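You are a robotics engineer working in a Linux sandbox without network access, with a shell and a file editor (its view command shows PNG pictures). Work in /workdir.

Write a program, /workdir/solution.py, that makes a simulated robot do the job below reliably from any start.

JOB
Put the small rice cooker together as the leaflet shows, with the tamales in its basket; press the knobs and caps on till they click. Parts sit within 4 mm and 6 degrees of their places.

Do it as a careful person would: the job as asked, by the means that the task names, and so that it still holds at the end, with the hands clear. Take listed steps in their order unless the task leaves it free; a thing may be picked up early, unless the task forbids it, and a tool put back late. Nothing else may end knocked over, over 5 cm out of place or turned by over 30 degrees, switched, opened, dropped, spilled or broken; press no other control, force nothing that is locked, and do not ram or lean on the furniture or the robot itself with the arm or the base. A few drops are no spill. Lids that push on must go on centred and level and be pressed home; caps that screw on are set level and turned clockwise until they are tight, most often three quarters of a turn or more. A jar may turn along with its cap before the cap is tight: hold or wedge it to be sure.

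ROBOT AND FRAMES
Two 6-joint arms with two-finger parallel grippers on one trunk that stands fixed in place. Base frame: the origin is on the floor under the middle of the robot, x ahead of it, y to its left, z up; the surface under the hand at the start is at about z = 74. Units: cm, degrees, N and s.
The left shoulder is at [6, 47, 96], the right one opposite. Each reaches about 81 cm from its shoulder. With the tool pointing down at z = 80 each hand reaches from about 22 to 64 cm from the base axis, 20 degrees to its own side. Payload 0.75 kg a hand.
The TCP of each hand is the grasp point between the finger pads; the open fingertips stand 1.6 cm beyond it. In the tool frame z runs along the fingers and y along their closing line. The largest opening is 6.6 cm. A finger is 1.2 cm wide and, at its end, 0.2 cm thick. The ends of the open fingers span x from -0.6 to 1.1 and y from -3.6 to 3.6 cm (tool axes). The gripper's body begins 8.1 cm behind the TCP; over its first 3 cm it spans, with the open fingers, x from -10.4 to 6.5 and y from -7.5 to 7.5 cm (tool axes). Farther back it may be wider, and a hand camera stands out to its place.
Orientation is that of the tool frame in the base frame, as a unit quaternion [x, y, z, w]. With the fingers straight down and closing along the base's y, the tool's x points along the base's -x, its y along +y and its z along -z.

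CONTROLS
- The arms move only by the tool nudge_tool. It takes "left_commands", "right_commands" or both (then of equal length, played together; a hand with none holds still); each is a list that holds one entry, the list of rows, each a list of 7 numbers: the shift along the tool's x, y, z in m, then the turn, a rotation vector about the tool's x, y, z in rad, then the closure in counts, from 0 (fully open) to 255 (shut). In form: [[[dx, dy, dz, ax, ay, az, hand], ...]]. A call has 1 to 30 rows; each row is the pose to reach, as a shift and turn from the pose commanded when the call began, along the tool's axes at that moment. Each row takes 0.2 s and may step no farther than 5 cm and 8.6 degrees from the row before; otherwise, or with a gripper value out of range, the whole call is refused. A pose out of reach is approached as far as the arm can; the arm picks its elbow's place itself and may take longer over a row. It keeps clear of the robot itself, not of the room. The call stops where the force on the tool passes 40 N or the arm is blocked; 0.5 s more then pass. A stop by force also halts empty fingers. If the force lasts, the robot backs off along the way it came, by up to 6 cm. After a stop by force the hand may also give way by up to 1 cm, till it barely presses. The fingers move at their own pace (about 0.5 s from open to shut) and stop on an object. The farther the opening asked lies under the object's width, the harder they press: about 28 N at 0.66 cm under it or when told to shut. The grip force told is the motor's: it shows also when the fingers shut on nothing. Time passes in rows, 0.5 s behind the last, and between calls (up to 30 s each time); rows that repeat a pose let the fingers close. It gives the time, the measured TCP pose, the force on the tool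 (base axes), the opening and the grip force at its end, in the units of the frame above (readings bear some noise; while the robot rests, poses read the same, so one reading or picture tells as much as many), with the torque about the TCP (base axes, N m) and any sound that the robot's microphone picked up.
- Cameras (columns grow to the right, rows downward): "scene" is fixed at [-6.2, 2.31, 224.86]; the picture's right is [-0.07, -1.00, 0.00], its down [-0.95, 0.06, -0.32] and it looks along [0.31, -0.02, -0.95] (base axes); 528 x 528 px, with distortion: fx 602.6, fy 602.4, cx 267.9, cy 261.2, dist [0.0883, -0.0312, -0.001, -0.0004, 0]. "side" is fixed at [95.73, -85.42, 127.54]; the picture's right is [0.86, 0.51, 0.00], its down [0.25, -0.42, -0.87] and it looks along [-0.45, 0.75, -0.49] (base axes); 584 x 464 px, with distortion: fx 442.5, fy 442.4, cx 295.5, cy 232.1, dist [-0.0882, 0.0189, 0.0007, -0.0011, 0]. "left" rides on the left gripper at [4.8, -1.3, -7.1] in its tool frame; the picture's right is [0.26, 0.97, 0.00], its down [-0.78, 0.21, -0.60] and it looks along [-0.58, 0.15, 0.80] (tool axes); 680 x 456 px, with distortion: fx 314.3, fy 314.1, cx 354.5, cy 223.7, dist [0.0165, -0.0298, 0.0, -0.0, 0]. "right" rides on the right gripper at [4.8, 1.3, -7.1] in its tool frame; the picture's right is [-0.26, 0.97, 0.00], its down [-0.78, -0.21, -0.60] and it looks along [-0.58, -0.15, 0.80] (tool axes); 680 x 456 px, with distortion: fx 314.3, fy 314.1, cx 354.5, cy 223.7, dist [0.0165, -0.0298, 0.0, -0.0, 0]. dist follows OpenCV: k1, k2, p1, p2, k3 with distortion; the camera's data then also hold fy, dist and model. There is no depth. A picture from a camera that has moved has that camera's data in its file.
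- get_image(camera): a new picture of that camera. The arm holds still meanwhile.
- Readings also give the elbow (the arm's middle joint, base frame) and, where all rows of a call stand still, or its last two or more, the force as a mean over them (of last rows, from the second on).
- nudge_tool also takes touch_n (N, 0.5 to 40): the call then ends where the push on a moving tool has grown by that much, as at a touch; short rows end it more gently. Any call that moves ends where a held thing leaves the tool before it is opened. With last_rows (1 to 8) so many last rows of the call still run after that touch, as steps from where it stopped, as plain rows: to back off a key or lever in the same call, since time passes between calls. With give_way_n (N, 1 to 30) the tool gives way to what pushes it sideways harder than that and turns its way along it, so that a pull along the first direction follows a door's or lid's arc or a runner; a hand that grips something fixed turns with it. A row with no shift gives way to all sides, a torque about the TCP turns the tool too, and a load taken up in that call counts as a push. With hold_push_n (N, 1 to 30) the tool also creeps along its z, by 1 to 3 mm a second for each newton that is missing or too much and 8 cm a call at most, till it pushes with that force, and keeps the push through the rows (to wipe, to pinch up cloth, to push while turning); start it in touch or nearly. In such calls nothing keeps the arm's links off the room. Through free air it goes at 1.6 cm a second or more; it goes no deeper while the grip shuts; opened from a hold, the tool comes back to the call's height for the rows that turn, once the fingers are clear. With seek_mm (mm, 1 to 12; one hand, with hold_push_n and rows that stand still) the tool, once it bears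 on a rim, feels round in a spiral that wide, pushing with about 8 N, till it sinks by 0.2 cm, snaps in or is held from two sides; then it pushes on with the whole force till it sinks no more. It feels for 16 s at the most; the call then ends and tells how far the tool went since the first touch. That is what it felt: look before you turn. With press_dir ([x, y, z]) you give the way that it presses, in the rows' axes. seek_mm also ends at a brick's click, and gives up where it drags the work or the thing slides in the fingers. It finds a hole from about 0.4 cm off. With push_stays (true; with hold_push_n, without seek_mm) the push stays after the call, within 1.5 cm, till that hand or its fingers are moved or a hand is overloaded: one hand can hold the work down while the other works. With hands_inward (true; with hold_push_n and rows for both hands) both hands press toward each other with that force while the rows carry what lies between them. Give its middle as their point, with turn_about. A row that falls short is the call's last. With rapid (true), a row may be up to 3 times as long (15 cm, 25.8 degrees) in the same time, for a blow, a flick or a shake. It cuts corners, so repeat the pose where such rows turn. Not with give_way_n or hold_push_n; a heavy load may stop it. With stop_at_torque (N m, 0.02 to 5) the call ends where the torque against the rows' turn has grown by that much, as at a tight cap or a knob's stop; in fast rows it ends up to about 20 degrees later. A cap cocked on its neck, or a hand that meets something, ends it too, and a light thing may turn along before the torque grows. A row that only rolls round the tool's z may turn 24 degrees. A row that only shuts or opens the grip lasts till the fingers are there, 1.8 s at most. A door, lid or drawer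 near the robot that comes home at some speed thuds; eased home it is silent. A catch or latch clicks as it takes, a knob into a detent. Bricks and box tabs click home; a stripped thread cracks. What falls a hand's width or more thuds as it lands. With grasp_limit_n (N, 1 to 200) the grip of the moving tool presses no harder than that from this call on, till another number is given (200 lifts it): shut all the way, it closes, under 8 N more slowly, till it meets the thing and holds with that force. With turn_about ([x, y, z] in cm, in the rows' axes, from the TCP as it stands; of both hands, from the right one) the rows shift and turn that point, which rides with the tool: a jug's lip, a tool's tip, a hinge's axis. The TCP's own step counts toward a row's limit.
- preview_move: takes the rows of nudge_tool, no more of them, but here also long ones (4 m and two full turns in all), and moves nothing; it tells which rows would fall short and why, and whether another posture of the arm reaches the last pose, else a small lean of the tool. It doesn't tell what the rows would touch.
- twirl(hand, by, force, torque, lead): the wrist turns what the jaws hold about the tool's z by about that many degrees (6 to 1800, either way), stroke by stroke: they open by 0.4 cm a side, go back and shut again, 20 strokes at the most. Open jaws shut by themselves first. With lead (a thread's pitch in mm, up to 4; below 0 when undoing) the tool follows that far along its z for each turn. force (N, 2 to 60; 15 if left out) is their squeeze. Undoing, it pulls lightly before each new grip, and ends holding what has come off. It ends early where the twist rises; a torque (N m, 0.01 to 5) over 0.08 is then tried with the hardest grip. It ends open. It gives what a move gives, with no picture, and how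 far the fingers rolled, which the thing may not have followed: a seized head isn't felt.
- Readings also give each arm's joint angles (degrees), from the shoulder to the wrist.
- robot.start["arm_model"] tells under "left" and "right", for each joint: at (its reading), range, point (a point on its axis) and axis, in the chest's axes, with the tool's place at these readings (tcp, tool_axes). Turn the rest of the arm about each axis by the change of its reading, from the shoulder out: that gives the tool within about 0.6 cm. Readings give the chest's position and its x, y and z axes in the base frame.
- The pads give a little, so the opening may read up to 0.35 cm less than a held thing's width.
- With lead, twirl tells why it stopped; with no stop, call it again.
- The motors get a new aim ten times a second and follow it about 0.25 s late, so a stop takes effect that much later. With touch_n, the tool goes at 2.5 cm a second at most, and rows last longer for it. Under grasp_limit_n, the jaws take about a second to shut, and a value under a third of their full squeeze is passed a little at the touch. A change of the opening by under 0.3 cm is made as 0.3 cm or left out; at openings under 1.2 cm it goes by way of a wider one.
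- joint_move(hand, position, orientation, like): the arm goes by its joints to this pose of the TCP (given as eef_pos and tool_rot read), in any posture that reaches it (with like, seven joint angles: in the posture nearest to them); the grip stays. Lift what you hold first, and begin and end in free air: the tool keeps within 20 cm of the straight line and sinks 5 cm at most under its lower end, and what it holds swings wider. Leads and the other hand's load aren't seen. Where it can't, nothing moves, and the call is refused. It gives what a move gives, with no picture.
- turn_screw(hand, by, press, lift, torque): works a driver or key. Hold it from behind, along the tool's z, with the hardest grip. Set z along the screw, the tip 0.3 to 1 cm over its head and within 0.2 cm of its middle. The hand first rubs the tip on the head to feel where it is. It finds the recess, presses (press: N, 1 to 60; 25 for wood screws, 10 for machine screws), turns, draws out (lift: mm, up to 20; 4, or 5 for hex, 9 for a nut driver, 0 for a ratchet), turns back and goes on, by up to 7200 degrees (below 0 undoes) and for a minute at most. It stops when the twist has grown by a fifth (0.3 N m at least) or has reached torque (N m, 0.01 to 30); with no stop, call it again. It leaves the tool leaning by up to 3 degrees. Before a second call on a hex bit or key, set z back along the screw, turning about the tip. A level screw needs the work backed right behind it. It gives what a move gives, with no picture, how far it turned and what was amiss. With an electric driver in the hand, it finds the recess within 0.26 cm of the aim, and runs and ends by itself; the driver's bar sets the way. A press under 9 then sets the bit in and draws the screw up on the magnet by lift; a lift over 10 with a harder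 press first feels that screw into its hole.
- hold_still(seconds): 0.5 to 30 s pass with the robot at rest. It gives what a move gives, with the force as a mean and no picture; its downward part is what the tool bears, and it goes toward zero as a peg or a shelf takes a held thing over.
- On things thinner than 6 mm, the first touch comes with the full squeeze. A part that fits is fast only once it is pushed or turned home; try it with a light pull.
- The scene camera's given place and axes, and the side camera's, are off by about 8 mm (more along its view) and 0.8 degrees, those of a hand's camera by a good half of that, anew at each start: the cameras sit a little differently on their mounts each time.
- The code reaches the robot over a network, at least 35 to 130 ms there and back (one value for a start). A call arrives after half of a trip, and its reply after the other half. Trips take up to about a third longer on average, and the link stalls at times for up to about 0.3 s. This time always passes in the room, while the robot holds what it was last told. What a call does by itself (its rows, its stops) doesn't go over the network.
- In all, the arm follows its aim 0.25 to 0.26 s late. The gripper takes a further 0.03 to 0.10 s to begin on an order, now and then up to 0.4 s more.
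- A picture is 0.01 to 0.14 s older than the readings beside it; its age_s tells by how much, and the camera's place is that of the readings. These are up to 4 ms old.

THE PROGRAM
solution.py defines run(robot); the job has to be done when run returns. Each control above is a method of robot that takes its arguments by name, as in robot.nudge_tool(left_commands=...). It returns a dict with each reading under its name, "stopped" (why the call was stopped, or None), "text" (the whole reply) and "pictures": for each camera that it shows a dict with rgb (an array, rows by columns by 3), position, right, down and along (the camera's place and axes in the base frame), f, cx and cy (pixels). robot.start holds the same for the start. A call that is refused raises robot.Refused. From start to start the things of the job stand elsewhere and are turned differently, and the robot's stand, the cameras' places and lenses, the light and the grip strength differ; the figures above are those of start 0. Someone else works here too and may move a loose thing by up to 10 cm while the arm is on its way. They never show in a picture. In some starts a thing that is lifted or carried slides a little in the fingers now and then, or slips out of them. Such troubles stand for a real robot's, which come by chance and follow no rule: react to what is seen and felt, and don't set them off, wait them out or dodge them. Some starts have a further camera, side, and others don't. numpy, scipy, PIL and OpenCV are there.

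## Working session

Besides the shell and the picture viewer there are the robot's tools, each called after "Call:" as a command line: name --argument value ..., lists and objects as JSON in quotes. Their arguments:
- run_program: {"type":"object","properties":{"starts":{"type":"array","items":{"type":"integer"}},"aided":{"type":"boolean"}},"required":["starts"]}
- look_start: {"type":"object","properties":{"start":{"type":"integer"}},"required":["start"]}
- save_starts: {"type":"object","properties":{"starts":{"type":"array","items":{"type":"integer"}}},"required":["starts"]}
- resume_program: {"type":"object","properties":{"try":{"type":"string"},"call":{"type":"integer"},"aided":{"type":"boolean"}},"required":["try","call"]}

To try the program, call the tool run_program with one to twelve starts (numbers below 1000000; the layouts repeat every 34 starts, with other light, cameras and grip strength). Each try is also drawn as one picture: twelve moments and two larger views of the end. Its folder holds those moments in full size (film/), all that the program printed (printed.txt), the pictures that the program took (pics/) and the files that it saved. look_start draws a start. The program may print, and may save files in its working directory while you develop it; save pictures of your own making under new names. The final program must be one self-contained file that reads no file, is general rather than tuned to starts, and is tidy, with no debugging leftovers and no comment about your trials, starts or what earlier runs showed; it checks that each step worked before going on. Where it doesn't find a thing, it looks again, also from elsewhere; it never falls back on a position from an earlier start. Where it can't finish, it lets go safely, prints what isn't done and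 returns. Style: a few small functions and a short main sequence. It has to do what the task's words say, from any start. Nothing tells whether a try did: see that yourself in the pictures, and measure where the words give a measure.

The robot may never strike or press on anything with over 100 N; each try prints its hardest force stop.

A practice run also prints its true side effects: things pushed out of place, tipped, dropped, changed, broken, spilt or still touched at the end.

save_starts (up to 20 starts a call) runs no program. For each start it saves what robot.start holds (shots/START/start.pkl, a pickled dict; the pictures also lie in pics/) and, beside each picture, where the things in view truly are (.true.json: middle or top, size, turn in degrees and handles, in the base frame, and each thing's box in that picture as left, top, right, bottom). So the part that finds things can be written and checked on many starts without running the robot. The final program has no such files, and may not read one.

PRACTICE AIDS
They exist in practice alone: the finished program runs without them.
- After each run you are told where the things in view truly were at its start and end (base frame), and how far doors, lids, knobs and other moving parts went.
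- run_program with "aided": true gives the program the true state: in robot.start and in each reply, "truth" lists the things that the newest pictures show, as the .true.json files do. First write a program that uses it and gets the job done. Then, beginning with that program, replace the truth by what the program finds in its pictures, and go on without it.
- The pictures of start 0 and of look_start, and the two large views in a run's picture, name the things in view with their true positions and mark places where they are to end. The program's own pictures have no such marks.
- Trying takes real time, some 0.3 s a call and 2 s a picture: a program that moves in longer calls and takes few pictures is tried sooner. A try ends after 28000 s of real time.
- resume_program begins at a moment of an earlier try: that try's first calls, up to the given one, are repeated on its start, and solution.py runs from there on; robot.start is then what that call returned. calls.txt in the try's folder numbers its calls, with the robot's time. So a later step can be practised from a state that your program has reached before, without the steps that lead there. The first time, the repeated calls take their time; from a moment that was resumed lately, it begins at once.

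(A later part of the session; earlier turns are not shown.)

```bash
cd /workdir; sed -n 1,380p src/i_job.py
```

```text
# ---------------------------------------------------------------- handling

# A part, the one that bears it, its place on that and its turn against the body; the height over that place
# where it has to find its way in, the height where it is clear of everything, and whether it clicks.
Step = namedtuple("Step", "name base offset yaw entry clear click")
STEPS = (
    Step("timer knob", "body", (-2.6, -12.9, 4.04), 0, 0.78, 0.9, True),
    Step("button cap", "body", (2.6, -12.9, 4.04), 0, 0.78, 0.9, True),
    Step("pot", "body", (0, 0, 3.98), 0, 7.45, 7.6, False),
    Step("basket", "pot", (0, 0, 8.63), 0, 0.6, 0.8, False),
    Step("tamale", "basket", (0, 4.24, 1.2), 0, 0.0, 0.5, False),
    Step("tamale", "basket", (0, -4.24, 1.2), 0, 0.0, 0.5, False),
    Step("tamale", "basket", (0, 0, 1.2), 0, 0.0, 0.5, False),
    Step("inner lid", "basket", (0, 0, 4.28), 0, 0.7, 0.8, False),
    Step("outer lid", "inner lid", (0, 0, 0.2), 0, 2.0, 4.2, False),
    Step("float valve", "outer lid", (-5.5, 0, 1.15), 0, 1.22, 1.3, False),
    Step("vent cap", "outer lid", (5.5, 0, 2.4), 0, 0.9, 1.2, True),
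    Step("lid knob", "inner lid", (0, 0, 4.2), 0, 0.9, 1.0, True),
    Step("paddle holder", "body", (9.3, -8.4, 3.95), 0, 4.45, 4.5, False),
    Step("drip cup", "body", (-9.3, -8.4, 5.22), 0, 3.18, 3.2, False),
    Step("paddle", "paddle holder", (0, 0, 0.45), 47.9, 5.65, 5.8, False),
)
HOVER = 2.4
TURNABLE = ("basket", "outer lid")
ROLLS = (-14, 14, -28, 28)

# Where a part is tried, three times a look, relative to where it is believed to go in.
PECKS = np.vstack([np.zeros((2, 3)), turn(EZ, 137.5 * np.arange(16)) @ EX * np.linspace(0.08, 0.25, 16)[:, None]])


def ideal(step):
    """The part's place in the body's frame."""
    below = next((ideal(other) for other in STEPS if other.name == step.base), np.eye(4))
    return below @ upright(step.offset, step.yaw)


def seat(things, step, trueness=0.0):
    """Where the part belongs: on its base as that now sits or, with more trueness, as that ought to sit."""
    base, body = (next(thing for thing in things if thing.name == name) for name in (step.base, "body"))
    axes = body.pose[:3, :3]
    if step.base in TURNABLE:
        axes = axes @ turn(EZ, wrap(heading((inv(body.pose) @ base.pose)[:3, 0]), KINDS[step.base].period))
    pose = frame(base.pose[:3, 3], axes) @ upright(step.offset, step.yaw)
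    return twisted(pose, twist_between(pose, body.pose @ ideal(step)) * trueness * [1, 1, 0, 0, 0, 1])


def variants(step):
    """The poses, relative to the seat, in which the part may be let go, and how little each is liked."""
    turns = [upright((0, 0, 0), yaw) for yaw in range(0, 360, KINDS[step.name].period or 10)]
    if step.name == "tamale":
        return [(frame(drop * EZ, turn(EX, lean)) @ pose, abs(lean) / 7)
                for pose in turns for lean, drop in ((0, 0.4), (7, 0.2), (-7, 0.2), (14, 0.25), (-14, 0.25))]
    if step.name == "paddle":
        return [(pose @ upright((0, 0, 0), skew), abs(skew) / 4) for pose in turns for skew in (0, 12, -12)]
    return [(shifted(pose, 0.4 * EZ * (step.name == "pot")), 0.0) for pose in turns]


def misfit(part, goal):
    """How far the part's middle is aside from and above the goal, how far it tilts and how far it is turned."""
    local, kind = inv(goal) @ part.pose, KINDS[part.name]
    x, y, z = apply(local, kind.height / 2 * EZ)
    yaw = abs(wrap(heading(local[:3, 0]), kind.period)) if kind.period else 0.0
    return np.array([np.hypot(x, y), abs(z - kind.height / 2), angle(local[:3, 2], EZ), yaw])


def fault(things, part, turn_allowed=6.0):
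    """How far the part is off its seat; 1 is as far as is allowed."""
    if part.step.click or part.parent is None:
        return 0.0 if part.clicked else np.inf
    allowed = np.array([0.4, 0.45, 2.6 if part.name in BIG else 6, turn_allowed])
    truenesses = (0, 0.9) if part.name in WATCHED and part.name != "paddle" else (0,)
    return max((misfit(part, seat(things, part.step, trueness)) / allowed).max() for trueness in truenesses)


def tool_goal(arm, target, rise=0.0):
    """The tool pose that brings the held part, as it now sits in the fingers, over the target."""
    part, target = arm.held, shifted(target, rise * EZ)
    held = inv(arm.tool.pose) @ part.pose
    if not KINDS[part.name].period:
        target = target @ upright((0, 0, 0), heading((arm.grasp @ held)[:3, 0]))
    return target @ inv(held)


def loose_parts(cell):
    return [thing for thing in cell.things if thing.parent is None and thing.name not in ("body", *FIXTURES)]


def holding(arm):
    return arm.held is not None and arm.opening > HOLDS[arm.held.name].width / 2


def opening_for(cell, part, move):
    """As wide an opening as there is room for round the part."""
    hold, q = HOLDS[part.name], move.arm.solve(part.pose @ move.grasp)
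    openings = np.minimum(hold.width + np.maximum([3.0, 2.0, 1.4, 0], SNUG if part.cramped else hold.room), WIDEST)
    rooms = np.array([gaps(*move.arm.balls(q, opening), cell.things, min(lowest(part.name, part.pose), TABLE + 0.4))
                      for opening in openings])
    return openings[np.argmax(rooms > min(0.3, rooms[-1] - 0.05))]


def see_table(cell):
    """Sees from overhead that the big loose things are still where they were."""
    view = cell.view()
    for thing in cell.named("body") + loose_parts(cell):
        share, amount = view.support(thing, cell.things, 2.5)
        note("overhead", thing.name, round(share, 2), round(amount)) if amount > 110 and share < 0.45 else 0  # DBG
        if amount > 110 and share < 0.3:
            cell.lost.add(thing)
    if cell.lost:
        raise Trouble("something has been moved")


def reach_for(cell, part, move):
    """Brings the open fingers round the part, seeing on the way that it and its neighbours are still where they were."""
    arm, planned, rolls = move.arm, part.pose, part.name == "paddle" and part.pose[2, 2] < 0.7
    cell.withdraw(arm.partner)
    arm.set_fingers(opening_for(cell, part, move))
    cell.travel(arm, arm.solve(part.pose @ move.grasp @ frame(-BACK_OFF * EZ)))
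    if len(part.failures) < 4:
        see_table(cell)
    for close in (False, True):
        view = cell.view(arm)
        share = cell.track([view], part, ROLLS if rolls else ())
        if part.name in TURNABLE and not close:
            cell.orient([view], part)
        check("pick", cell, part, share, [view])  # DBG
        if share < (FAINT if part.name == "tamale" else FAIR):
            cell.lost.add(part)
            raise Trouble(f"the {part.name} is not where it was")
        cell.refresh([view])
        # The round handle of a lying paddle is taken alike, however far it has rolled.
        pose = part.pose @ upright((0, 0, 0), -heading((inv(planned) @ part.pose)[:3, 0]) * rolls)
        if np.linalg.norm(twist_between(planned, pose) / spread(1.5, 12)) > 1:
            raise Trouble(f"the {part.name} stands otherwise than was thought")
        for _ in range(3):
            lag, force = arm.lag(pose @ move.grasp), arm.reading("contact_force")[2]
            if 0.6 < lag[2] < 3 and force > 15:
                raise Trouble(f"something keeps the hand from the {part.name}")
            if np.linalg.norm(lag) > 0.22 and not (0 < lag[2] < 0.6 and force > 9):
                arm.move(pose @ move.grasp)


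def grip(cell, part, move):
    """Shuts the fingers on the part, which from then on rides with them."""
    arm, width, opening = move.arm, HOLDS[part.name].width, move.arm.opening
    cell.lost.add(part)
    arm.set_fingers(0, grasp_limit_n=5 if part.name == "tamale" else 200)
    note("grip", arm.opening, arm.reading("finger_force"), arm.lag(part.pose @ move.grasp), arm.reading("contact_force"))  # DBG
    if not -0.6 < arm.opening - width < 0.3 or arm.opening < width / 2:
        arm.set_fingers(opening)
        raise Trouble(f"the fingers missed the {part.name}")
    aside = apply(inv(arm.tool.pose) @ part.pose @ move.grasp, PAD)[1]
    arm.pinch.local, arm.held, arm.grasp, arm.clicked, arm.snags = frame(PAD), part, move.grasp, False, 0
    cell.attach(part, arm.pinch, spread(0.02, 0.1))
    part.local, part.cramped = shifted(part.local, -aside * EY), False
    cell.belief.doubt(arm.pinch, spread(0.1, 1.5 if part.name in WATCHED else 0.7))


def lift_up(cell, arm, height):
    lifted = shifted(arm.tool.pose, height * EZ)
    for _ in range(3):
        arm.move(lifted)
        if arm.lag(lifted)[2] > -0.8:
            break
    examine(cell, arm, [cell.view(arm)])


def examine(cell, arm, views, slides=(0.8, 1.6, 2.4)):
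    """Sees how the part sits in the fingers, allowing for more and more of a slide."""
    part, best = arm.held, (-1, None)
    before = cell.belief.save()
    for scale, slide in ((1, 0), *((4, slide) for slide in (0, *slides))):
        arm.pinch.local = shifted(arm.pinch.local, -slide * arm.tool.pose[2, :3] * [1, 0, 1])
        cell.belief.doubt(arm.pinch, scale * spread((0.1, 0.03, 0.1), 1.2 if part.name in BIG else (0.4, 1, 0.4)), 1)
        share = cell.track(views, part) - 0.015 * scale - 0.05 * (slide > 0)
        best = max(best, (share, cell.belief.save()), key=lambda option: option[0])
        cell.belief.restore(before)
        if share > SURE:
            break
    cell.belief.restore(best[1])
    cell.refresh(views)
    check("held", cell, part, best[0], views)  # DBG
    if best[0] < 0.25 or not holding(arm):
        raise Trouble(f"the {part.name} has slipped")


def watch(cell, arm, aim=(0, 0, 0)):
    """Takes a hand to where its camera sees the whole cooker, and this point of it between the fingers."""
    body = cell.named("body")[0].pose
    (x, y, _), aim = body[:3, 3], body[:3, :3] @ aim * [1, arm.side, 0]
    cell.travel(arm, spot(arm, x - 13, y * arm.side + 22, 105, heading(aim + [13, -22, 0]) - 2.6, 30))
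    if arm.opening < WIDEST - 0.3:
        arm.set_fingers(WIDEST)


def watch_blade(cell, paddle):
    """Takes a hand to where its camera sees the seated paddle's blade aslant, which shows best how it is turned."""
    away = cell.named("body")[0].pose[:3, :3] @ turn(EZ, -107) @ EX
    pose = frame((*(paddle.pose[:3, 3] + 15 * away)[:2], 105), pointing(heading(-away), 25))
    arm = min(cell.arms, key=lambda arm: strain(arm.solve(pose)))
    for hand in (arm.partner, arm):
        cell.withdraw(hand)
    arm.set_fingers(WIDEST)
    cell.travel(arm, arm.solve(pose))
    return arm


def see_cooker(cell, step, views):
    """Sees anew where the body, the step's base and the lid are, as far as they show; they may have been pushed a little."""
    for thing in cell.things:
        if thing.name == "body" or thing.parent and thing.name in (step.base, "outer lid") and thing.step is not step:
            amount = max(view.support(thing, cell.things)[1] for view in views)
            if amount > (40 if step.name in BIG else 6):
                yaw = 0.15 if thing.name == "body" else 1.5 * (thing.name in TURNABLE)
                cell.belief.doubt(thing, spread((0.055, 0.055, 0.007), (0.02, 0.02, yaw)), 1)
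                share = cell.track(views, thing)
                note("cooker", thing.name, round(share, 2), round(amount))  # DBG
                if share < FAIR and amount > 80:
                    cell.lost |= {thing, *cell.named("body")}
                    raise Trouble(f"the {thing.name} is not where it was")


def look_over(cell, step, eyes, **options):
    """Sees how the first of the hands holds its part over the cooker."""
    views = [cell.view(eye) for eye in eyes]
    see_cooker(cell, step, views)
    examine(cell, eyes[0], views, **options)
    check("over", cell, eyes[0].held, 0, views, step)  # DBG


def peck(cell, arm, goal, entry):
    """Comes down lightly on the entry, from just above. Tells whether the part has gone in; if not, rises again."""
    arm.move(shifted(goal, (entry + 0.3) * EZ), 0.3)
    free, aim, bent = arm.reading("contact_force")[2], shifted(goal, (entry - 0.6) * EZ), 0
    if free > 16:
        cell.lost.add(cell.named("body")[0])
        raise Trouble(f"something is in the way of the {arm.held.name}")
    for _ in range(3):
        arm.move(aim, 0.2)
        note("peck", arm.lag(goal), "of", entry, "F", free, arm.reading("contact_force"))  # DBG
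        if arm.lag(aim)[2] < 0.3:
            return True
        bent += arm.solve(aim) - arm.q
        if arm.reading("contact_force")[2] > free + 3:
            break
    arm.arrived = arm.q + bent
    arm.move(shifted(goal, (entry + 0.9) * EZ), 0.3)
    note("risen", arm.lag(goal) - entry * EZ)  # DBG
    return False


def press_home(arm, goal):
    """Pushes harder and harder, as long as the part is well in, till it clicks."""
    with contextlib.suppress(Trouble):
        for force in (8, 15, 21, 27):
            if not arm.clicked and arm.lag(goal)[2] < (0.6 if force == 8 else 0.4):
                arm.push(force)
                note("push", force, arm.lag(goal), arm.reading("contact_force"))  # DBG
        arm.push(0)
    return arm.clicked


def call_in_partner(cell, step, arm):
    """The hands that are to look once one alone has failed; it judges badly how far off the held part is."""
    cell.belief.doubt(arm.pinch, spread((0.3, 0, 0.3), 0), 1)
    with contextlib.suppress(Trouble):
        watch(cell, arm.partner, ideal(step)[:3, 3])
        return [arm, arm.partner]
    return [arm]


def insert(cell, step, arm, variant, eyes):
    """Lines the held part up from above, always ending on the way down, and tries round till it goes in."""
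    def goal(rise=0.0):
        return tool_goal(arm, seat(cell.things, step, 0.5 * (step.name == "tamale")) @ variant, rise)

    entry, refusals = step.entry - variant[2, 3], 0
    for rounds, offsets in enumerate(PECKS.reshape(-1, 3, 3)):
        if rounds == 2 and len(eyes) == 1:
            eyes = call_in_partner(cell, step, arm)
        for rise in (step.clear + 1.2, max(entry, 0) + 0.9):
            look_over(cell, step, eyes)
            arm.move(goal(rise), 0.3)
        for offset in offsets:
            if entry <= 0 or peck(cell, arm, shifted(goal(), offset), entry):
                for _ in range(3):
                    if arm.lag(goal())[2] > 0.2 and not arm.clicked and arm.reading("contact_force")[2] < 18:
                        arm.move(goal(), 0.3)
                check("down", cell, arm.held, 0, [], step)  # DBG
                if press_home(arm, goal()) if step.click else arm.lag(goal())[2] < 0.45:
                    return
                refusals += 1
                break
        arm.move(goal(step.clear + HOVER))
        cell.belief.doubt(arm.pinch, spread(0.03, (0.3, 3, 0.3)), 1)
        cell.belief.doubt(cell.named("body")[0], spread((0.1, 0.1, 0), (0, 0, 0.7)) * (step.base == "body"), 1)
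        if refusals > 1:
            break
    cell.lost.add(cell.named("body")[0])
    raise Trouble(f"the {step.name} does not go in")


def settle(cell, step, arm, variant, eyes):
    """Shifts the held part within the play of its seat till it is seen to sit well."""
    for allowed in (0.12, 0.13, 0.14, 0.16, 0.18, 0.2, 0.25, np.inf):
        look_over(cell, step, eyes, slides=())
        target = seat(cell.things, step, 0.5 * (step.name != "paddle")) @ variant
        if np.all(misfit(arm.held, target) < allowed * np.array([1, 2.2, 15, 11])):
            break
        for rise in (0.4, 0.0):
            arm.move(tool_goal(arm, target, rise), 0.2)


def lodge(cell, part):
    """Takes a part that the hand has brought to its seat to rest on its base from now on."""
    step, goal = part.step, seat(cell.things, part.step)
    x, y, _ = (inv(goal) @ part.pose)[:3, 3] * (step.name in WATCHED)
    part.parent, part.local = None, goal @ upright((x, y, 0), heading((inv(goal) @ part.pose)[:3, 0]))
    cell.attach(part, cell.named(step.base)[0], spread(0.05, 0.5) if step.click else spread((0.15, 0.15, 0.2), 2))


def true_up(cell, arm):
    """Steers both lids, by the knob that has clicked on them, back to where they belong; pressing drags them aside."""
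    knob, body, inner, outer = arm.held, *(cell.named(name)[0] for name in ("body", "inner lid", "outer lid"))
    cell.attach(knob, arm.tool, spread(0.03, 0.5))
    cell.attach(outer, arm.pinch, spread(0.1, (0.1, 0.1, 1)))
    arm.held, inner.local = outer, inv(inner.parent.pose) @ body.pose @ ideal(inner.step)
    with contextlib.suppress(Trouble):
        watch(cell, arm.partner)
        settle(cell, outer.step, arm, np.eye(4), [arm, arm.partner])
    lodge(cell, outer)
    arm.held = knob


def inspect(cell, part, eyes):
    """Sees how a part that was let go has come to sit, and how its loose neighbours do."""
    views = [cell.view(eye) for eye in eyes]
    see_cooker(cell, part.step, views)
    for thing in [part] + [other for other in cell.named(part.name) if other is not part and other.parent]:
        cell.belief.doubt(thing, spread((0.1, 0.1, 0.01), (0.1, 0.1, 1.5 * (KINDS[part.name].period > 0))), 1)
        share = cell.track(views, thing, ROLLS if thing.name == "paddle" else ())
        if thing.name in TURNABLE:
            cell.orient(views, thing)
        _, above, tilt, _ = misfit(thing, seat(cell.things, thing.step))
        check("placed", cell, thing, share, views, thing.step)  # DBG
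        if share < FAIR and thing is part and not part.clicked:
            raise Trouble(f"the {part.name} is not to be seen in its place")
        if above < 0.25 and tilt < (1.6 if part.name in BIG else 3) and part.name != "paddle":
            cell.belief.level(thing, part.step.offset[2])
    cell.refresh(views)
    cell.lost.discard(part)
    check("final", cell, part, fault(cell.things, part), [], part.step)  # DBG


def place(cell, step, arm, variant, engaged):
    """Puts the held part in its seat unless it is engaged there, lets go of it and looks how it has come to sit."""
    part, eyes = arm.held, [arm, arm.partner] if step.name in WATCHED else [arm]
    if not engaged:
        cell.travel(arm, arm.solve(tool_goal(arm, seat(cell.things, step) @ variant, step.clear + HOVER)))
    for eye in eyes[1:]:
        watch(cell, eye, ideal(step)[:3, 3] * (step.name == "paddle"))
    if not engaged:
        insert(cell, step, arm, variant, eyes)
    if step.name in WATCHED:
        settle(cell, step, arm, variant, eyes)
    if step.name == "lid knob":
        true_up(cell, arm)
    lodge(cell, part)
    part.clicked, part.placings = step.click, part.placings + 1
    let_go(arm)
    if step.name in BIG:
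        watch(cell, arm)
    inspect(cell, part, [watch_blade(cell, part)] if step.name == "paddle" else eyes)


def let_go(arm):
    """Opens the fingers, wider if they lean and the part may roll, and backs off."""
    hold, arm.held = HOLDS[arm.held.name], None
    arm.set_fingers(hold.width + hold.room + 3 * abs(arm.tool.pose[2, 1]))
    arm.move(arm.tool.pose @ frame(-BACK_OFF * EZ))
```

```bash
cd /workdir; sed -n 380,735p src/i_job.py
```

```text
    arm.move(arm.tool.pose @ frame(-BACK_OFF * EZ))


def put_down(cell, arm, target):
    """Lowers the held part to the target on the table, and lets go of it."""
    part = arm.held
    with contextlib.suppress(Trouble):
        arm.move(tool_goal(arm, target, 0.8))
        for _ in range(3):
            if arm.lag(tool_goal(arm, target))[2] > 0.15 and arm.reading("contact_force")[2] < 9:
                arm.move(tool_goal(arm, target, -0.1), 0.2)
    cell.put(part, twisted(target, twist_between(target, part.pose) * [1, 1, 0, 0, 0, 1]))
    let_go(arm)


def carry(cell, arm, target):
    """Takes the held part to a place on the table."""
    cell.travel(arm, arm.solve(tool_goal(arm, target, HOVER)))
    with contextlib.suppress(Trouble):
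        examine(cell, arm, [cell.view(arm)])
    put_down(cell, arm, target)


def drag(cell, arm, target):
    """Slides the body, which is too heavy to be carried, toward the target as far as it follows."""
    body, start, opening = arm.held, arm.held.pose, arm.opening
    way = twist_between(start, target) * [1, 1, 0, 0, 0, 1]
    with contextlib.suppress(Trouble):
        for share in np.linspace(0, 1, int(np.linalg.norm(way * [1, 1, 0, 0, 0, 9]) / 2.5) + 2)[1:]:
            goal = tool_goal(arm, twisted(start, share * way), 0.2)
            arm.move(goal, 0.25)
            note("drag", round(share, 2), arm.lag(goal), arm.reading("contact_force"), arm.opening)  # DBG
            if np.linalg.norm(arm.lag(goal)) > 2.5 or abs(arm.opening - opening) > 0.35:
                break
    cell.put(body, twisted(start, twist_between(start, body.pose) * [1, 1, 0, 0, 0, 1]))
    cell.lost.add(body)
    let_go(arm)


def free_hand(cell, arm):
    """Puts down what the hand holds, as a last resort right below it, and backs out from among the things."""
    part, arm.snags = arm.held, arm.snags + 1
    arm.set_fingers(0 if part else max(arm.opening, 1))
    if holding(arm) and arm.snags < 4:
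        grasp = np.array([arm.grasp, inv(part.pose) @ arm.tool.pose])
        rest = min(cell.rests(part), default=part.pose, key=lambda rest: grasp_costs(
            arm, part.name, rest, grasp, HOVER, cell.others(part)).clip(0, 50).sum())
        if cell.clearance(arm, arm.q[None])[0] < 0.5:
            arm.move(shifted(arm.tool.pose, 3 * EZ))
        carry(cell, arm, rest)
    elif holding(arm):
        with contextlib.suppress(Trouble):
            while lowest(part.name, part.pose) > TABLE + 0.2 and arm.reading("contact_force")[2] < 9:
                arm.move(shifted(arm.tool.pose, -0.7 * EZ))
    elif not part and cell.clearance(arm, arm.q[None])[0] < 1:
        with contextlib.suppress(Trouble):
            arm.move(arm.tool.pose @ frame(-BACK_OFF * EZ))
    if arm.held:
        below = part.step and misfit(part, seat(cell.things, part.step))[0] < 2
        part.parent, part.local = None, seat(cell.things, part.step) if below else upright((*part.pose[:2, 3], TABLE))
        cell.attach(part, cell.named(part.step.base)[0] if below else None, spread(0.3, 3))
        cell.lost.add(part)
        let_go(arm)


def recover(cell):
    """After trouble: frees the hands and finds what was lost sight of, on the cooker or on the table."""
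    for arm in cell.arms:
        free_hand(cell, arm)
    for thing in sorted(cell.lost, key=lambda thing: (thing.name != "body", thing.name)):
        if not ((thing.parent or thing.name == "body") and thing in cell.things and see_again(cell, thing)):
            cell.search(thing)
            if thing.step and thing.pose[2, 3] > TABLE + 3 and misfit(thing, seat(cell.things, thing.step))[0] < 9:
                cell.attach(thing, cell.named(thing.step.base)[0], spread(0.2, 1.5))


def views_of_cooker(cell):
    for arm in cell.arms:
        watch(cell, arm)
    views = [cell.view(arm) for arm in cell.arms]
    cell.refresh(views)
    return views


def see_again(cell, thing):
    """Looks from both sides for the body, or a part on it, near where it is believed to be."""
    views = views_of_cooker(cell)
    cell.belief.doubt(thing, spread(0.7, 4), 1)
    share = cell.track(views, thing, np.outer(range(8, 49, 8), (1, -1)).ravel().tolist() if KINDS[thing.name].period else ())
    check("inspect", cell, thing, share, views)  # DBG
    if share > (FAIR if thing.parent else SURE):
        cell.lost.discard(thing)
    return thing not in cell.lost


# ---------------------------------------------------------------- what to do next

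# A part and its move, how far to lift it first, and whether it is engaged in its seat already.
Errand = namedtuple("Errand", "part move lift engaged")
AWKWARD = 9.0


def lift_of(part):
    return part.step.clear + 1 if part.parent else 4.5 if part.name == "paddle" else 2.0


def awkwardness(pose):
    """How badly the body stands for the arms; up to 1 will do."""
    x, y = pose[..., 0, 3], pose[..., 1, 3]
    askew = wrap(heading(pose[..., :3, 0]) + 90 - 2 * y - 8 * np.sign(y))
    return np.max([(np.hypot(x - 6, 47 - np.abs(y)) - 57) / 9.5, (48 - x) / 12, np.abs(y) / 14, np.abs(askew) / 60], 0)


def finished(pose):
    """The big pieces of the finished cooker in this pose."""
    return [Thing("body", pose)] + [Thing(step.name, pose @ ideal(step)) for step in STEPS if step.name in BIG]


def strands(cell, pose, margin, crowded=False):
    """Whether the finished cooker, within the margin of this pose, would keep the arms from a part that is free else."""
    def cost(part, things):
        gone = ["body", *itertools.takewhile(part.name.__ne__, (step.name for step in STEPS))]
        crowd = [thing for thing in cell.others(part) if crowded and thing.name not in gone]
        return np.min(first_costs(cell.arms, part, lift_of(part), things + crowd))

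    ways = {part: (part.pose[:3, 3] - pose[:3, 3]) * [1, 1, 0] for part in loose_parts(cell)}
    return any(cost(part, finished(shifted(pose, margin * unit(way)))) > 4 > cost(part, [])
               for part, way in ways.items() if np.linalg.norm(way) < 24)


def clear_away(cell, part, rests, ghosts=()):
    """An errand that takes the part to one of the rests, an early one rather, or None."""
    others, targets = cell.others(part), [(rest, 0.003 * i) for i, rest in enumerate(rests)]
    first = first_costs(cell.arms, part, lift_of(part), others)
    move = best_move(cell.arms, part.name, grasps(part.name)[0], first, targets, HOVER, [*others, *ghosts])
    return Errand(part, move._replace(final=False), lift_of(part), False) if move.cost < AWKWARD else None


def stroke(cell, body, way, others):
    """An errand that drags the body as far through these poses as one grasp allows, or None."""
    (holds, dislike), errand = grasps("body"), None
    worst = np.array(first_costs(cell.arms, body, 1, others))
    for pose in way[1:]:
        for arm, costs in zip(cell.arms, worst):
            ok = costs < 3
            costs[ok] = np.maximum(costs[ok], dislike[ok] + grasp_costs(arm, "body", pose, holds[ok], 1, others))
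        if worst.min() < 3:
            side, i = np.unravel_index(worst.argmin(), worst.shape)
            errand = Errand(body, Move(worst.min(), cell.arms[side], holds[i], pose, False), 0, False)
    return errand


def stands(cell, body, others):
    """Better poses for the body, best first, each with the things that are in the way of sliding it there."""
    steps = np.mgrid[-7:8, -7:8, -11:12].reshape(3, -1).T
    poses = upright(body.pose[:3, 3] + steps * [1.5, 1.5, 0], heading(body.pose[:3, 0]) + 15 * steps[:, 2])
    ways = (np.rint(np.linspace(0, steps, 12)).astype(int) - steps[0]) @ [15 * 23, 23, 1]
    (points, radii), foot = body.shape.skin, body.shape.corners[body.shape.corners[:, 2] < 1]
    rooms = np.array([np.concatenate([gaps(apply(batch, points), radii, [thing], 0) for batch in np.split(poses, 15)])
                      for thing in others])
    blocks = rooms[:, ways].min(1) < np.minimum(rooms[:, ways[0]] - 0.1, 1.2)
    troubles = [9 if thing.name in FIXTURES or np.min(first_costs(cell.arms, thing, lift_of(thing), cell.others(thing))) > 6
                else 0.3 + 0.3 * (thing.name in (*BIG, *TOP_HEAVY)) for thing in others]
    mats = on_mats(cell.mats, apply(poses, foot)).sum(1)
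    averted = np.sign(sum(thing.pose[1, 3] for thing in cell.named("tamale"))) * wrap(heading(poses[:, :3, 0]) + 90) < -20
    costs = (awkwardness(poses) + troubles @ blocks + 0.15 * (mats[ways].max(0) - mats[ways[0]]) - 0.1 * rooms.min(0).clip(1.2)
             + np.linalg.norm(steps * [0.03, 0.03, 0.02], axis=1) + 0.3 * averted)
    good = (awkwardness(poses) < max(awkwardness(body.pose) - 0.2, 0.88)) & steps.any(1)
    costs = np.where(good & (apply(poses, foot)[..., 0].min(1) > cell.bounds[0, 0] - 3), costs, 9).reshape(-1, 23)
    good = (costs < 5) & (costs <= np.sort(costs)[:, 2:3])
    return [(poses[i], list(itertools.compress(others, blocks[:, i]))) for i in sorted(np.flatnonzero(good), key=costs.item)]


def bring_round(cell):
    """An errand toward standing the empty body better, if it is too far, faces away or shuts a part off; else None."""
    body = cell.named("body")[0]
    if body.placings > 11 or any(thing.parent for thing in cell.things if thing.name in BIG):
        return None
    if awkwardness(body.pose) < 1 and not strands(cell, body.pose, 0.5):
        return None
    others, body.placings = [thing for thing in cell.things if not thing.rides_on(body)], body.placings + 1
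    for margin, (pose, blockers) in itertools.product((1.5, 0.5), stands(cell, body, others)):
        if awkwardness(pose) > 1 or not (strands(cell, pose, margin) or strands(cell, pose, margin, True)):
            way = [twisted(body.pose, share * twist_between(body.pose, pose)) for share in np.linspace(0, 1, 9)]
            ghosts = [Thing("body", stop) for stop in way[1:-1]] + finished(pose)
            errand = stroke(cell, body, way, [thing for thing in others if thing not in blockers])
            if errand and blockers:
                errand = clear_away(cell, blockers[0], cell.rests(blockers[0], blockers[0].pose[:2, 3], ghosts), ghosts)
            if errand:
                note("stand", pose[:2, 3], heading(pose[:3, 0]).round(), [thing.name for thing in blockers])  # DBG
                return errand
    body.placings = np.inf


def onward(cell, step, part, things, rests):
    """The next errand for a part on its way to its seat."""
    goal = seat(cell.things, step)
    engaged = bool(part.parent) and part.name in WATCHED and np.all(misfit(part, goal) < (1, 0.3, 8, 20))
    lift = lift_of(part) if not engaged else 0.8 if part.name == "tamale" else 0.2
    targets = [(goal @ pose, cost) for pose, cost in variants(step)
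               if not engaged or angle((goal @ pose)[:3, 0], part.pose[:3, 0]) < 25]
    move = plan(cell.arms, part, lift, targets, 0.5 if engaged else step.clear + HOVER, things, [] if engaged else rests)
    return Errand(part, move, lift, engaged)


def make_room(cell, step, errand):
    """An errand that takes a loose thing out of the way of this one, if that helps; else this one."""
    part, places = errand.part, np.array([errand.part.pose[:3, 3], seat(cell.things, step)[:3, 3], (cell.bounds[0, 0] + 4, 0, TABLE)])
    near = sorted((thing.shape.distance(apply(inv(thing.pose), places)).min(), i, thing)
                  for i, thing in enumerate(loose_parts(cell)) if thing is not part)
    for *_, blocker in near[:6]:
        things = [thing for thing in cell.others(part) if thing is not blocker]
        freed = onward(cell, step, part, things, cell.rests(part)[:60])
        if freed.move.cost < min(AWKWARD, errand.move.cost - 2):
            arm, grasp = freed.move.arm, freed.move.grasp[None]
            rests = [rest for rest in cell.rests(blocker, blocker.pose[:2, 3]) if sum(
                grasp_costs(arm, part.name, pose, grasp, rise, [Thing(blocker.name, rest)])[0]
                for pose, rise in ((part.pose, freed.lift), (freed.move.target, HOVER))) < freed.move.cost + 0.2]
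            if first := clear_away(cell, blocker, rests):
                return first
    return errand


def next_errand(cell, step):
    """What to take up next, and where to put it, to get on with the step."""
    parts = [part for part in cell.things if part.step is step] or [part for part in cell.named(step.name) if not part.step]
    for name, found in (("body", cell.named("body")), (step.name, parts)):
        if not found:
            cell.lost = {Thing(name, upright((50, 0, TABLE)))}
            raise Trouble(f"the {name} has not been seen yet")
    if errand := bring_round(cell):
        return errand
    errands = [onward(cell, step, part, cell.others(part), []) for part in parts]
    errand = min(errands, key=lambda errand: errand.move.cost)
    if errand.move.cost > 3 and not errand.engaged:
        errands = [onward(cell, step, part, cell.others(part), cell.rests(part)) for part in parts]
        errand = min(errands, key=lambda errand: errand.move.cost)
    errand = make_room(cell, step, errand) if errand.move.cost > AWKWARD and not errand.engaged else errand
    if errand.move.arm is None:
        cell.lost.add(errand.part)
        errand.part.placings, errand.part.cramped = errand.part.placings + 2, True
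        raise Trouble(f"no arm can take the {step.name} to its place")
    return errand


def suited_target(cell, arm, targets, rise):
    """Of the (pose, cost) targets, the one that suits the way in which the held part has come to sit in the fingers."""
    part = arm.held
    move = best_move([arm], part.name, (inv(part.pose) @ arm.tool.pose)[None], [np.zeros(1)], targets, rise, cell.others(part))
    if move.arm is None:
        raise Trouble(f"the {part.name} is held the wrong way")
    return move.target


def topple(cell, arm):
    """Lets a tamale that was taken up standing on its narrow side go aslant, so that it comes to lie flat."""
    arm.move(shifted(arm.tool.pose, 2 * EZ))
    rolls = [frame(2.7 * EZ, turn(EX, roll)) @ frame(-1.14 * EZ) for roll in (52, -52)]
    targets = [(rest @ roll, 0.003 * i) for i, rest in enumerate(cell.rests(arm.held)[:300]) for roll in rolls]
    part, target = arm.held, suited_target(cell, arm, targets, HOVER)
    carry(cell, arm, target)
    cell.lost.add(part)


def advance(cell, step):
    """Runs one errand toward getting the step done."""
    part, move, lift, engaged = next_errand(cell, step)
    part.step, variant = step if move.final else part.step, inv(seat(cell.things, step)) @ move.target
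    note("plan", part.name, move.arm.name, round(move.cost, 2), move.final or (move.target[:2, 3].round(), heading(move.target[:3, 0]).round()), "engaged" * int(engaged), "tilt", angle(move.grasp[:3, 2], -EZ).round(), "lean", angle(variant[:3, 2], EZ).round(), variant[2, 3].round(1), move.grasp[0, 3].round(1), "roll", np.degrees(np.arcsin(move.grasp[2, 1])).round())  # DBG
    part.failures.append(move)
    reach_for(cell, part, move)
    grip(cell, part, move)
    if part.name == "body":
        drag(cell, move.arm, move.target)
    elif part.name == "tamale" and move.arm.opening < 2.5:
        topple(cell, move.arm)
    else:
        lift_up(cell, move.arm, lift)
        if move.final and part.name == "paddle" and not engaged:
            targets = [(seat(cell.things, step) @ pose, cost) for pose, cost in variants(step)]
            variant = inv(seat(cell.things, step)) @ suited_target(cell, move.arm, targets, step.clear + HOVER)
        place(cell, step, move.arm, variant, engaged) if move.final else carry(cell, move.arm, move.target)
    part.failures.pop()


def seated(cell):
    return {part.step: part for part in cell.things if part.step and part.parent and part not in cell.lost}


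def pending(cell):
    """The steps that are still to do. A part that is nearly right is corrected a few times, unless it is covered."""
    done = seated(cell)
    top = max((i for i, step in enumerate(STEPS) if step in done and step.name in (*BIG, "lid knob")), default=0)

    def good(part):
        laden = any(other.parent is part for other in cell.things)
        allowed = 0.55 + 0.08 * part.placings + laden * (0.25 if part.name == "outer lid" else 0.7)
        return fault(cell.things, part, 2.8 if part.name in TURNABLE else 6) <= (2.5 if part.placings > 4 else allowed)

    return [step for i, step in enumerate(STEPS) if step not in done or i >= top and not good(done[step])]


def review(cell):
    """Looks the finished cooker over from both sides. Tells which steps have come undone."""
    with contextlib.suppress(Trouble):
        views = views_of_cooker(cell)
        for part in seated(cell).values():
            shares = [share for share, amount in (view.support(part, cell.things, 2.5) for view in views) if amount > 25]
            if max(shares, default=1) < FAIR:
                cell.lost.add(part)
    return pending(cell)


def assemble(cell):
    """Works through the steps, with as many errands and fresh attempts as each takes."""
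    attempts, troubled = Counter(), False
    while steps := pending(cell) or review(cell):
        attempts[steps[0]] += 1
        if attempts[steps[0]] > 24:
            raise Trouble(f"the {steps[0].name} could not be put in its place")
        try:
            recover(cell) if troubled or cell.lost else advance(cell, steps[0])
            troubled = False
            checkpoint(cell)  # DBG
        except Trouble as trouble:
            note("TROUBLE", trouble)  # DBG
            troubled = True


def stand_clear(cell, arm):
    """Leaves nothing in the hand, and takes it away from the things."""
    for _ in range(5):
        with contextlib.suppress(Trouble):
            free_hand(cell, arm)
            return cell.withdraw(arm)


def report(cell):
    done, todo = seated(cell), pending(cell)
    undone = [step.name for step in STEPS if step in todo or done[step].placings > 4 and fault(cell.things, done[step]) > 1]
    print(f"Not done, or not well in place: {', '.join(undone)}." if undone else "The rice cooker is put together.")


def run(robot):
    cell = Cell(robot)
    cell = resumed(cell)  # DBG
    try:
        cell.survey()
        checkpoint(cell)  # DBG
        assemble(cell)
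    except Exception as error:
        print(f"Giving up: {error}")
        traceback.print_exc(file=__import__("sys").stdout)  # DBG
    for arm in cell.arms:
        stand_clear(cell, arm)
    report(cell)
```

```bash
cd /workdir; ls runs/040_start1114 | head -50; ls runs/040_start1114/film; cat dev/r2.py dev/pad2.py dev/dbg.py; sed -n 1,145p src/c_vision.py
```

```text
calls.txt
ck_145.pkl
ck_152.pkl
ck_181.pkl
ck_213.pkl
ck_237.pkl
ck_258.pkl
ck_285.pkl
ck_320.pkl
ck_342.pkl
ck_367.pkl
ck_37.pkl
ck_397.pkl
ck_416.pkl
ck_447.pkl
ck_473.pkl
ck_503.pkl
ck_535.pkl
ck_556.pkl
ck_567.pkl
ck_579.pkl
ck_590.pkl
ck_600.pkl
ck_610.pkl
ck_620.pkl
ck_633.pkl
ck_646.pkl
ck_656.pkl
ck_667.pkl
ck_67.pkl
ck_678.pkl
ck_97.pkl
d041_pick.jpg
d043_pick.jpg
d046_held.jpg
d051_held.jpg
d051_over.jpg
d054_held.jpg
d054_over.jpg
d067_placed.jpg
d072_pick.jpg
d074_pick.jpg
d077_held.jpg
d083_held.jpg
d083_over.jpg
d086_held.jpg
d086_over.jpg
d097_placed.jpg
d103_pick.jpg
d106_pick.jpg
00_0s.png
01_50s.png
02_120s.png
03_175s.png
04_259s.png
05_360s.png
06_502s.png
07_568s.png
08_653s.png
09_734s.png
10_884s.png
11_1017s.png
"""replays from a checkpoint with the logged replies: r2.py run ck ; hooks can be set"""
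from p5 import *
def replay(run,ck,until=10**9,hook=None):
    log=load_log('/workdir/runs/%s/log.pkl'%run); r=Replay(log); r.i=int(ck); r.log=log[:r.i+1]; sol.STATE['robot']=r
    c=restore('/workdir/runs/%s/ck_%s.pkl'%(run,ck),r)[0]; sol.STATE['base']=0; sol.checkpoint=lambda *a:None
    return c,r,log
def truth_at(log,k):
    T={}
    for n,kk,o,t in log[:k+1]:
        now={}
        for x in o.get('truth') or []: now.setdefault(x['name'],[]).append(x)
        T.update(now)
    return truth_things([x for v in T.values() for x in v if NAMES.get(x['name'],x['name']) in SHAPES])
"""lying paddle: the pick looks replayed with and without levelling"""
import sys,glob,re
from r2 import *
np.set_printoptions(precision=2,suppress=True,linewidth=200)
sol.note=lambda *a:None
for run in sys.argv[1:]:
    txt=open('/workdir/runs/%s/printed.txt'%run).read()
    ck=int(re.search(r'\[(\d+)\] plan paddle (left|right)',txt).group(1)); name=re.search(r'\[(\d+)\] plan paddle (left|right)',txt).group(2)
    looks=[int(x) for x in re.findall(r'\[(\d+)\] pick paddle [0-9]',txt)][:2]
    for level in (0,1):
        c,r,log=replay(run,ck); p=c.named('paddle')[0]; arm=c.arms[name=='right']; s='%s level %d'%(run,level)
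        c.put(p,p.pose) if level else 0
        for i in range(ck+1,looks[-1]+1):
            n,k,o,t=log[i]
            if n=='nudge_tool':
                for a in c.arms: a.reply=o; a.stand(joint_angles(inv(a.shoulder)@a.read_pose()))
            if i in looks:
                r.i=i-1; v=c.view(arm); share=c.track([v],p,ROLLS); c.refresh([v])
                s+=' | share %.2f z %s roll %.0f xy %s yaw %.1f'%(share,apply(p.pose,np.outer((0,8,13.3),EZ))[:,2],90-angle(p.pose[:3,0],EZ),apply(p.pose,8.5*EZ)[:2],heading(p.pose[:3,2]))
        print(s)
NAMES={'small cooker body':'body','small inner pot':'pot','steamer basket':'basket','rice paddle':'paddle'}
STATE={'robot':None,'n':0,'truth':[]}
def note(*a):
    r=STATE['robot']; print('[%d]'%(len(r.log)-1+STATE.get('base',0) if r else 0),*a)
def dbg_draw(view,things,focus):
    im=view.rgb[:,:,::-1].copy(); im[view.free==0]=im[view.free==0]//4*3+np.uint8([40,0,0])
    for t in things:
        _,px,n,w=view.outline(t,things)
        for p,ww in zip(px,w): cv2.circle(im,tuple(np.int32(p*16)),12,(255,0,255) if t is focus else (0,255,255),-1,cv2.LINE_AA,4)
    return im[::-1,::-1]
def true_of(thing):
    L=STATE['robot'].log; c=apply(thing.pose,(0,0,KINDS[thing.name].height/2 if thing.name!='inner lid' else 2.6))
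    for n,k,o,t in L[::-1]:
        m=[x for x in o.get('truth') or [] if NAMES.get(x['name'],x['name'])==thing.name]
        if m:
            x=min(m,key=lambda x:np.linalg.norm(c-x['centre'])); p=np.array(x['centre'])
            if thing.name=='body': p=p+turn(EZ,x['yaw'])@[.15,2.7,0]
            return p,c,x
    return None,c,None
def check(tag,cell,part,share,views,step=None):
    p,c,x=true_of(part); s=''
    if step:
        L=inv(seat(cell.things,step))@part.pose; _,_,t,y=misfit(part,seat(cell.things,step)); s+=' off %s t%.1f y%.1f'%(L[:3,3],t,y)
    if p is not None and (views or tag=='final'):
        ref=cell.named(step.base if step else 'body')[0]; pb,cb,xb=true_of(ref)
        if pb is not None: s+=' | err %s T%.0f'%(((c-cb)-(p-pb))@cell.named('body')[0].pose[:3,:3],x['tilt'])+(' dy%.0f'%wrap(heading(part.pose[:3,0])-x['yaw']-heading(cell.named('body')[0].pose[:3,0])+true_of(cell.named('body')[0])[2]['yaw'],180) if KINDS[part.name].period else '')+(' z%.1f'%(x['foot_top_z'][0]-xb['foot_top_z'][0]) if step else '')
    if part.parent and not isinstance(part.parent,Thing):
        w=twist_between(frame(PAD),part.parent.local); s+=' hand %s %s'%(w[:3],np.degrees(w[3:]).round(1))
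    note(tag,part.name,'%.2f'%share+('/%.2f'%tint(views,part,cell.things) if views else ''),s)
    if views:
        STATE['n']=len(STATE['robot'].log)-1+STATE.get('base',0)
        cv2.imwrite('d%03d_%s.jpg'%(STATE['n'],tag),np.hstack([dbg_draw(v,cell.things,part) for v in views if v.rgb.shape[0]==456]))
def checkpoint(cell,extra=None):
    name=str(len(cell.robot.log)-1+STATE.get('base',0)); r=cell.robot; cell.robot=None; keep=[a.reply for a in cell.arms]
    for a in cell.arms: a.robot=None; a.reply={k:v for k,v in a.reply.items() if k!='pictures'}
    import io
    class P(pickle.Pickler):
        def persistent_id(s,o):
            if isinstance(o,type) and o.__name__ in('Cell','Arm','Joints','Node','Thing','Belief'): return ('c',o.__name__)
            if isinstance(o,Step): return ('t',STEPS.index(o))
            if isinstance(o,type) and o.__name__=='Move': return ('c','Move')
            if isinstance(o,Shape): return ('s',[k for k,v in SHAPES.items() if v is o][0])
    with open('ck_%s.pkl'%name,'wb') as f: P(f).dump((cell,len(r.log)-1+STATE.get('base',0),extra))
    cell.robot=r
    for a in cell.arms: a.robot=r
    note('checkpoint',name,'t=%.0f'%max(a.reply['t'] for a in cell.arms))
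def restore(path,robot):
    class U(pickle.Unpickler):
        def persistent_load(s,i): return globals()[i[1]] if i[0]=='c' else STEPS[i[1]] if i[0]=='t' else SHAPES[i[1]]
    cell,STATE['base'],extra=U(open(path,'rb')).load(); cell.robot=robot
    for a in cell.arms: a.robot=robot
    return cell,extra
Thing.cramped=False
# ---------------------------------------------------------------- pictures

GAMMA = 2.2
UNITS = 16384  # layers are kept as whole multiples of its inverse, to save memory
WOOD = (188, 154, 114)
BLUER = np.float32([-0.15, -0.32, 0.94])


def table_grid(cell, low=(22, -68), high=(84, 68)):
    x, y = np.meshgrid(np.arange(low[0], high[0], cell), np.arange(low[1], high[1], cell))
    return np.dstack([x, y, np.full_like(x, TABLE + 0.2, float)])


def sample(image, pixels):
    flat = np.float32(pixels).reshape(len(pixels), -1, 2)
    values = cv2.remap(image, flat, None, cv2.INTER_LINEAR, borderMode=cv2.BORDER_REPLICATE)
    return values.reshape(pixels.shape[:-1] + image.shape[2:])


def slopes(rgb, blur, boost, stride):
    """Slopes in linear light, yellow against blue stressed, and a gain that evens out dark and bright."""
    tone = cv2.GaussianBlur((np.float32(rgb) / 255) ** GAMMA, (0, 0), blur)
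    level = cv2.blur(tone.mean(2), (3, 3))[::stride, ::stride] ** (1 / GAMMA) + 0.02
    tone += 2 * (tone @ BLUER)[..., None] * BLUER
    layers = [np.int16(cv2.Sobel(tone, cv2.CV_32F, *order, scale=UNITS / 8)[::stride, ::stride]) for order in ((1, 0), (0, 1))]
    return [*layers, boost / UNITS / (level + 0.2) / (GAMMA * level ** (GAMMA - 1))]


def camera_pose(picture):
    axes = np.array([picture["right"], picture["down"], picture["along"]], float).T
    return frame(picture["position"], Rotation.from_matrix(axes).as_matrix())


class View:
    """One picture, with the camera that took it."""

    def __init__(self, picture, camera):
        self.rgb, self.camera, self.pose = picture["rgb"], camera, camera.pose
        self.focal = np.array([picture["f"], picture.get("fy", picture["f"])])
        self.centre = np.array([picture["cx"], picture["cy"]])
        self.dist = np.array(picture.get("dist", np.zeros(5)), float)
        self.free = np.ones(self.rgb.shape[:2], np.uint8)
        self.fine, self.coarse = slopes(self.rgb, 0.7, 40, 1), slopes(self.rgb, 2.5, 100, 2)

    def without(self, hulls, margin):
        """The picture's free part less the convex hulls of these point sets."""
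        covered = np.zeros_like(self.free)
        for points in hulls:
            if np.all((points - self.pose[:3, 3]) @ self.pose[:3, 2] > -1):
                cv2.fillConvexPoly(covered, cv2.convexHull(np.int32(self.project(points).clip(-3000, 3000))), 1)
        return self.free * (1 - cv2.dilate(covered, np.ones((2 * margin + 1,) * 2, np.uint8)))

    def cover(self, centres, radii):
        """Takes the balls out of the picture's free part."""
        offsets = centres - self.pose[:3, 3]
        depth, distance = offsets @ self.pose[:3, 2], np.linalg.norm(offsets, axis=1)
        ahead = depth > 0.5 * distance
        sizes = (self.focal[0] * radii * distance)[ahead] / depth[ahead] ** 2 + 3
        for pixel, size in zip(self.project(centres[ahead]), sizes):
            cv2.circle(self.free, np.int32(pixel), int(size), 0, -1)

    def fineness(self, thing):
        """How much wider than usual the thing's edges scatter in this picture, because it is near."""
        nearest = np.linalg.norm(apply(thing.pose, thing.shape.corners) - self.pose[:3, 3], axis=1).min()
        return float(np.clip(self.focal[0] / nearest / 22, 1, 2))

    def wood(self):
        """The colour of the bare table in this picture."""
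        pixels = self.project(table_grid(1.5).reshape(-1, 3))
        seen = np.float32(sample(self.rgb, np.vstack([pixels[self.shows(pixels)], self.centre])))
        seen = seen[(seen[:, 2] < 0.78 * seen[:, 0]) & (seen[:, 0] > seen[:, 1]) & (seen[:, 0] > 60)]
        return np.float32(np.median(np.vstack([seen, WOOD]), 0))

    def likeness(self, colour, pixels=None):
        """How much the pixels, or all of them, look like a colour: lightness, redness and blueness as log ratios to the wood's."""
        rgb, (mean, deviation) = self.rgb if pixels is None else sample(self.rgb, pixels), np.float32(colour)
        tones = np.log((rgb + np.float32(8)) / (self.wood + 8)) @ np.float32([[1 / 3, 1, 0], [1 / 3, -1, -1], [1 / 3, 0, 1]])
        return np.exp(-0.5 * np.square((tones - mean) / deviation).sum(-1))

    def project(self, points):
        local = (points - self.pose[:3, 3]) @ self.pose[:3, :3]
        xy = local[..., :2] / np.maximum(local[..., 2:], 0.05)
        x, y = xy[..., :1], xy[..., 1:]
        k1, k2, p1, p2, k3 = self.dist
        r2 = np.minimum(x * x + y * y, 2.2)
        xy = xy * (1 + r2 * (k1 + r2 * (k2 + r2 * k3)) + 2 * p1 * y + 2 * p2 * x) + r2 * [p2, p1]
        return xy * self.focal + self.centre

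    def shows(self, pixels):
        size = np.array(self.free.shape[::-1])
        cell = np.clip(pixels, 0, size - 1).astype(int)
        return np.all((pixels > 2) & (pixels < size - 3), -1) & (self.free[cell[..., 1], cell[..., 0]] > 0)

    def edginess(self, pixels, normals, coarse=False):
        """Strength (0..1) of an edge across the normals at pixels (samples, places, 2), and the raw slope."""
        gx, gy, gain = (sample(layer, pixels / (1 + coarse)) for layer in (self.coarse if coarse else self.fine))
        nx, ny = normals[:, None, :1], normals[:, None, 1:]
        across = np.linalg.norm(gx * nx + gy * ny, axis=2)
        excess = ((across - 1.5 * np.linalg.norm(gy * nx - gx * ny, axis=2)) * gain - 0.15).clip(0)
        return excess / (excess + 1.2), across

    def outline(self, thing, others):
        """Points, pixels, outward pixel normals and weights of the thing's visible edges."""
        eye, pose = self.pose[:3, 3], thing.pose
        points, tangents, normals, weight = thing.shape.outline(apply(inv(pose), eye))
        points, ahead, outward = (apply(pose, points + 0.02 * d) for d in (0, tangents, normals))
        pixels = self.project(points)
        keep = self.shows(pixels)
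        for other in [thing] + [other for other in others if other is not thing]:
            if keep.any():
                local = inv(other.pose)
                keep[keep] = ~other.shape.hides(apply(local, points[keep]), apply(local, eye))
        points, pixels = points[keep], pixels[keep]
        across = unit(self.project(ahead[keep]) - pixels)[:, ::-1] * [1, -1]
        across *= np.where(np.sum(across * (self.project(outward[keep]) - pixels), 1) < 0, -1, 1)[:, None]
        return points, pixels, across, weight[keep]

    def peaks(self, pixels, normals, reach):
        """Offsets and strengths of the picture's edges along each normal."""
        steps = np.arange(-np.ceil(reach) - 1, np.ceil(reach) + 2)
        strength, slope = self.edginess(pixels[:, None] + steps[:, None] * normals[:, None], normals)
        before, here, after = slope[:, :-2], slope[:, 1:-1], slope[:, 2:]
        peak = (here > before) & (here >= after)
        offsets = steps[1:-1] + peak * 0.5 * (after - before) / np.maximum(2 * here - before - after, 1e-6)
        return offsets, strength[:, 1:-1] * peak

    def support(self, thing, others, reach=1.5):
        """The share of the thing's visible outline that lies on edges, and how much outline there is."""
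        _, pixels, normals, weight = self.outline(thing, others)
        if len(pixels) < 4:
            return 0.0, 0.0
        reach *= self.fineness(thing)
        offsets, strength = self.peaks(pixels, normals, reach)
        return weight @ (strength * (np.abs(offsets) < reach)).max(1) / weight.sum(), weight.sum()

    def best_shift(self, pixels, normals, weight, reach):
        """The shift in pixels that lays an outline best on the picture's edges."""
        pick = np.linspace(0, len(pixels) - 1, min(len(pixels), 200)).astype(int)
        steps = np.linspace(-reach, reach, 51)
        shifts = np.stack(np.meshgrid(steps, steps), -1).reshape(-1, 2)
        places = pixels[pick, None] + shifts
        strength = np.where(self.shows(places), self.edginess(places, normals[pick], reach > 25)[0], 0.15)
        score = cv2.GaussianBlur((weight[pick] @ strength).reshape(51, 51), (0, 0), 1.0).ravel()
        return shifts[np.argmax(score * (1 - 0.15 * np.sum(shifts ** 2, 1) / reach ** 2))]
```

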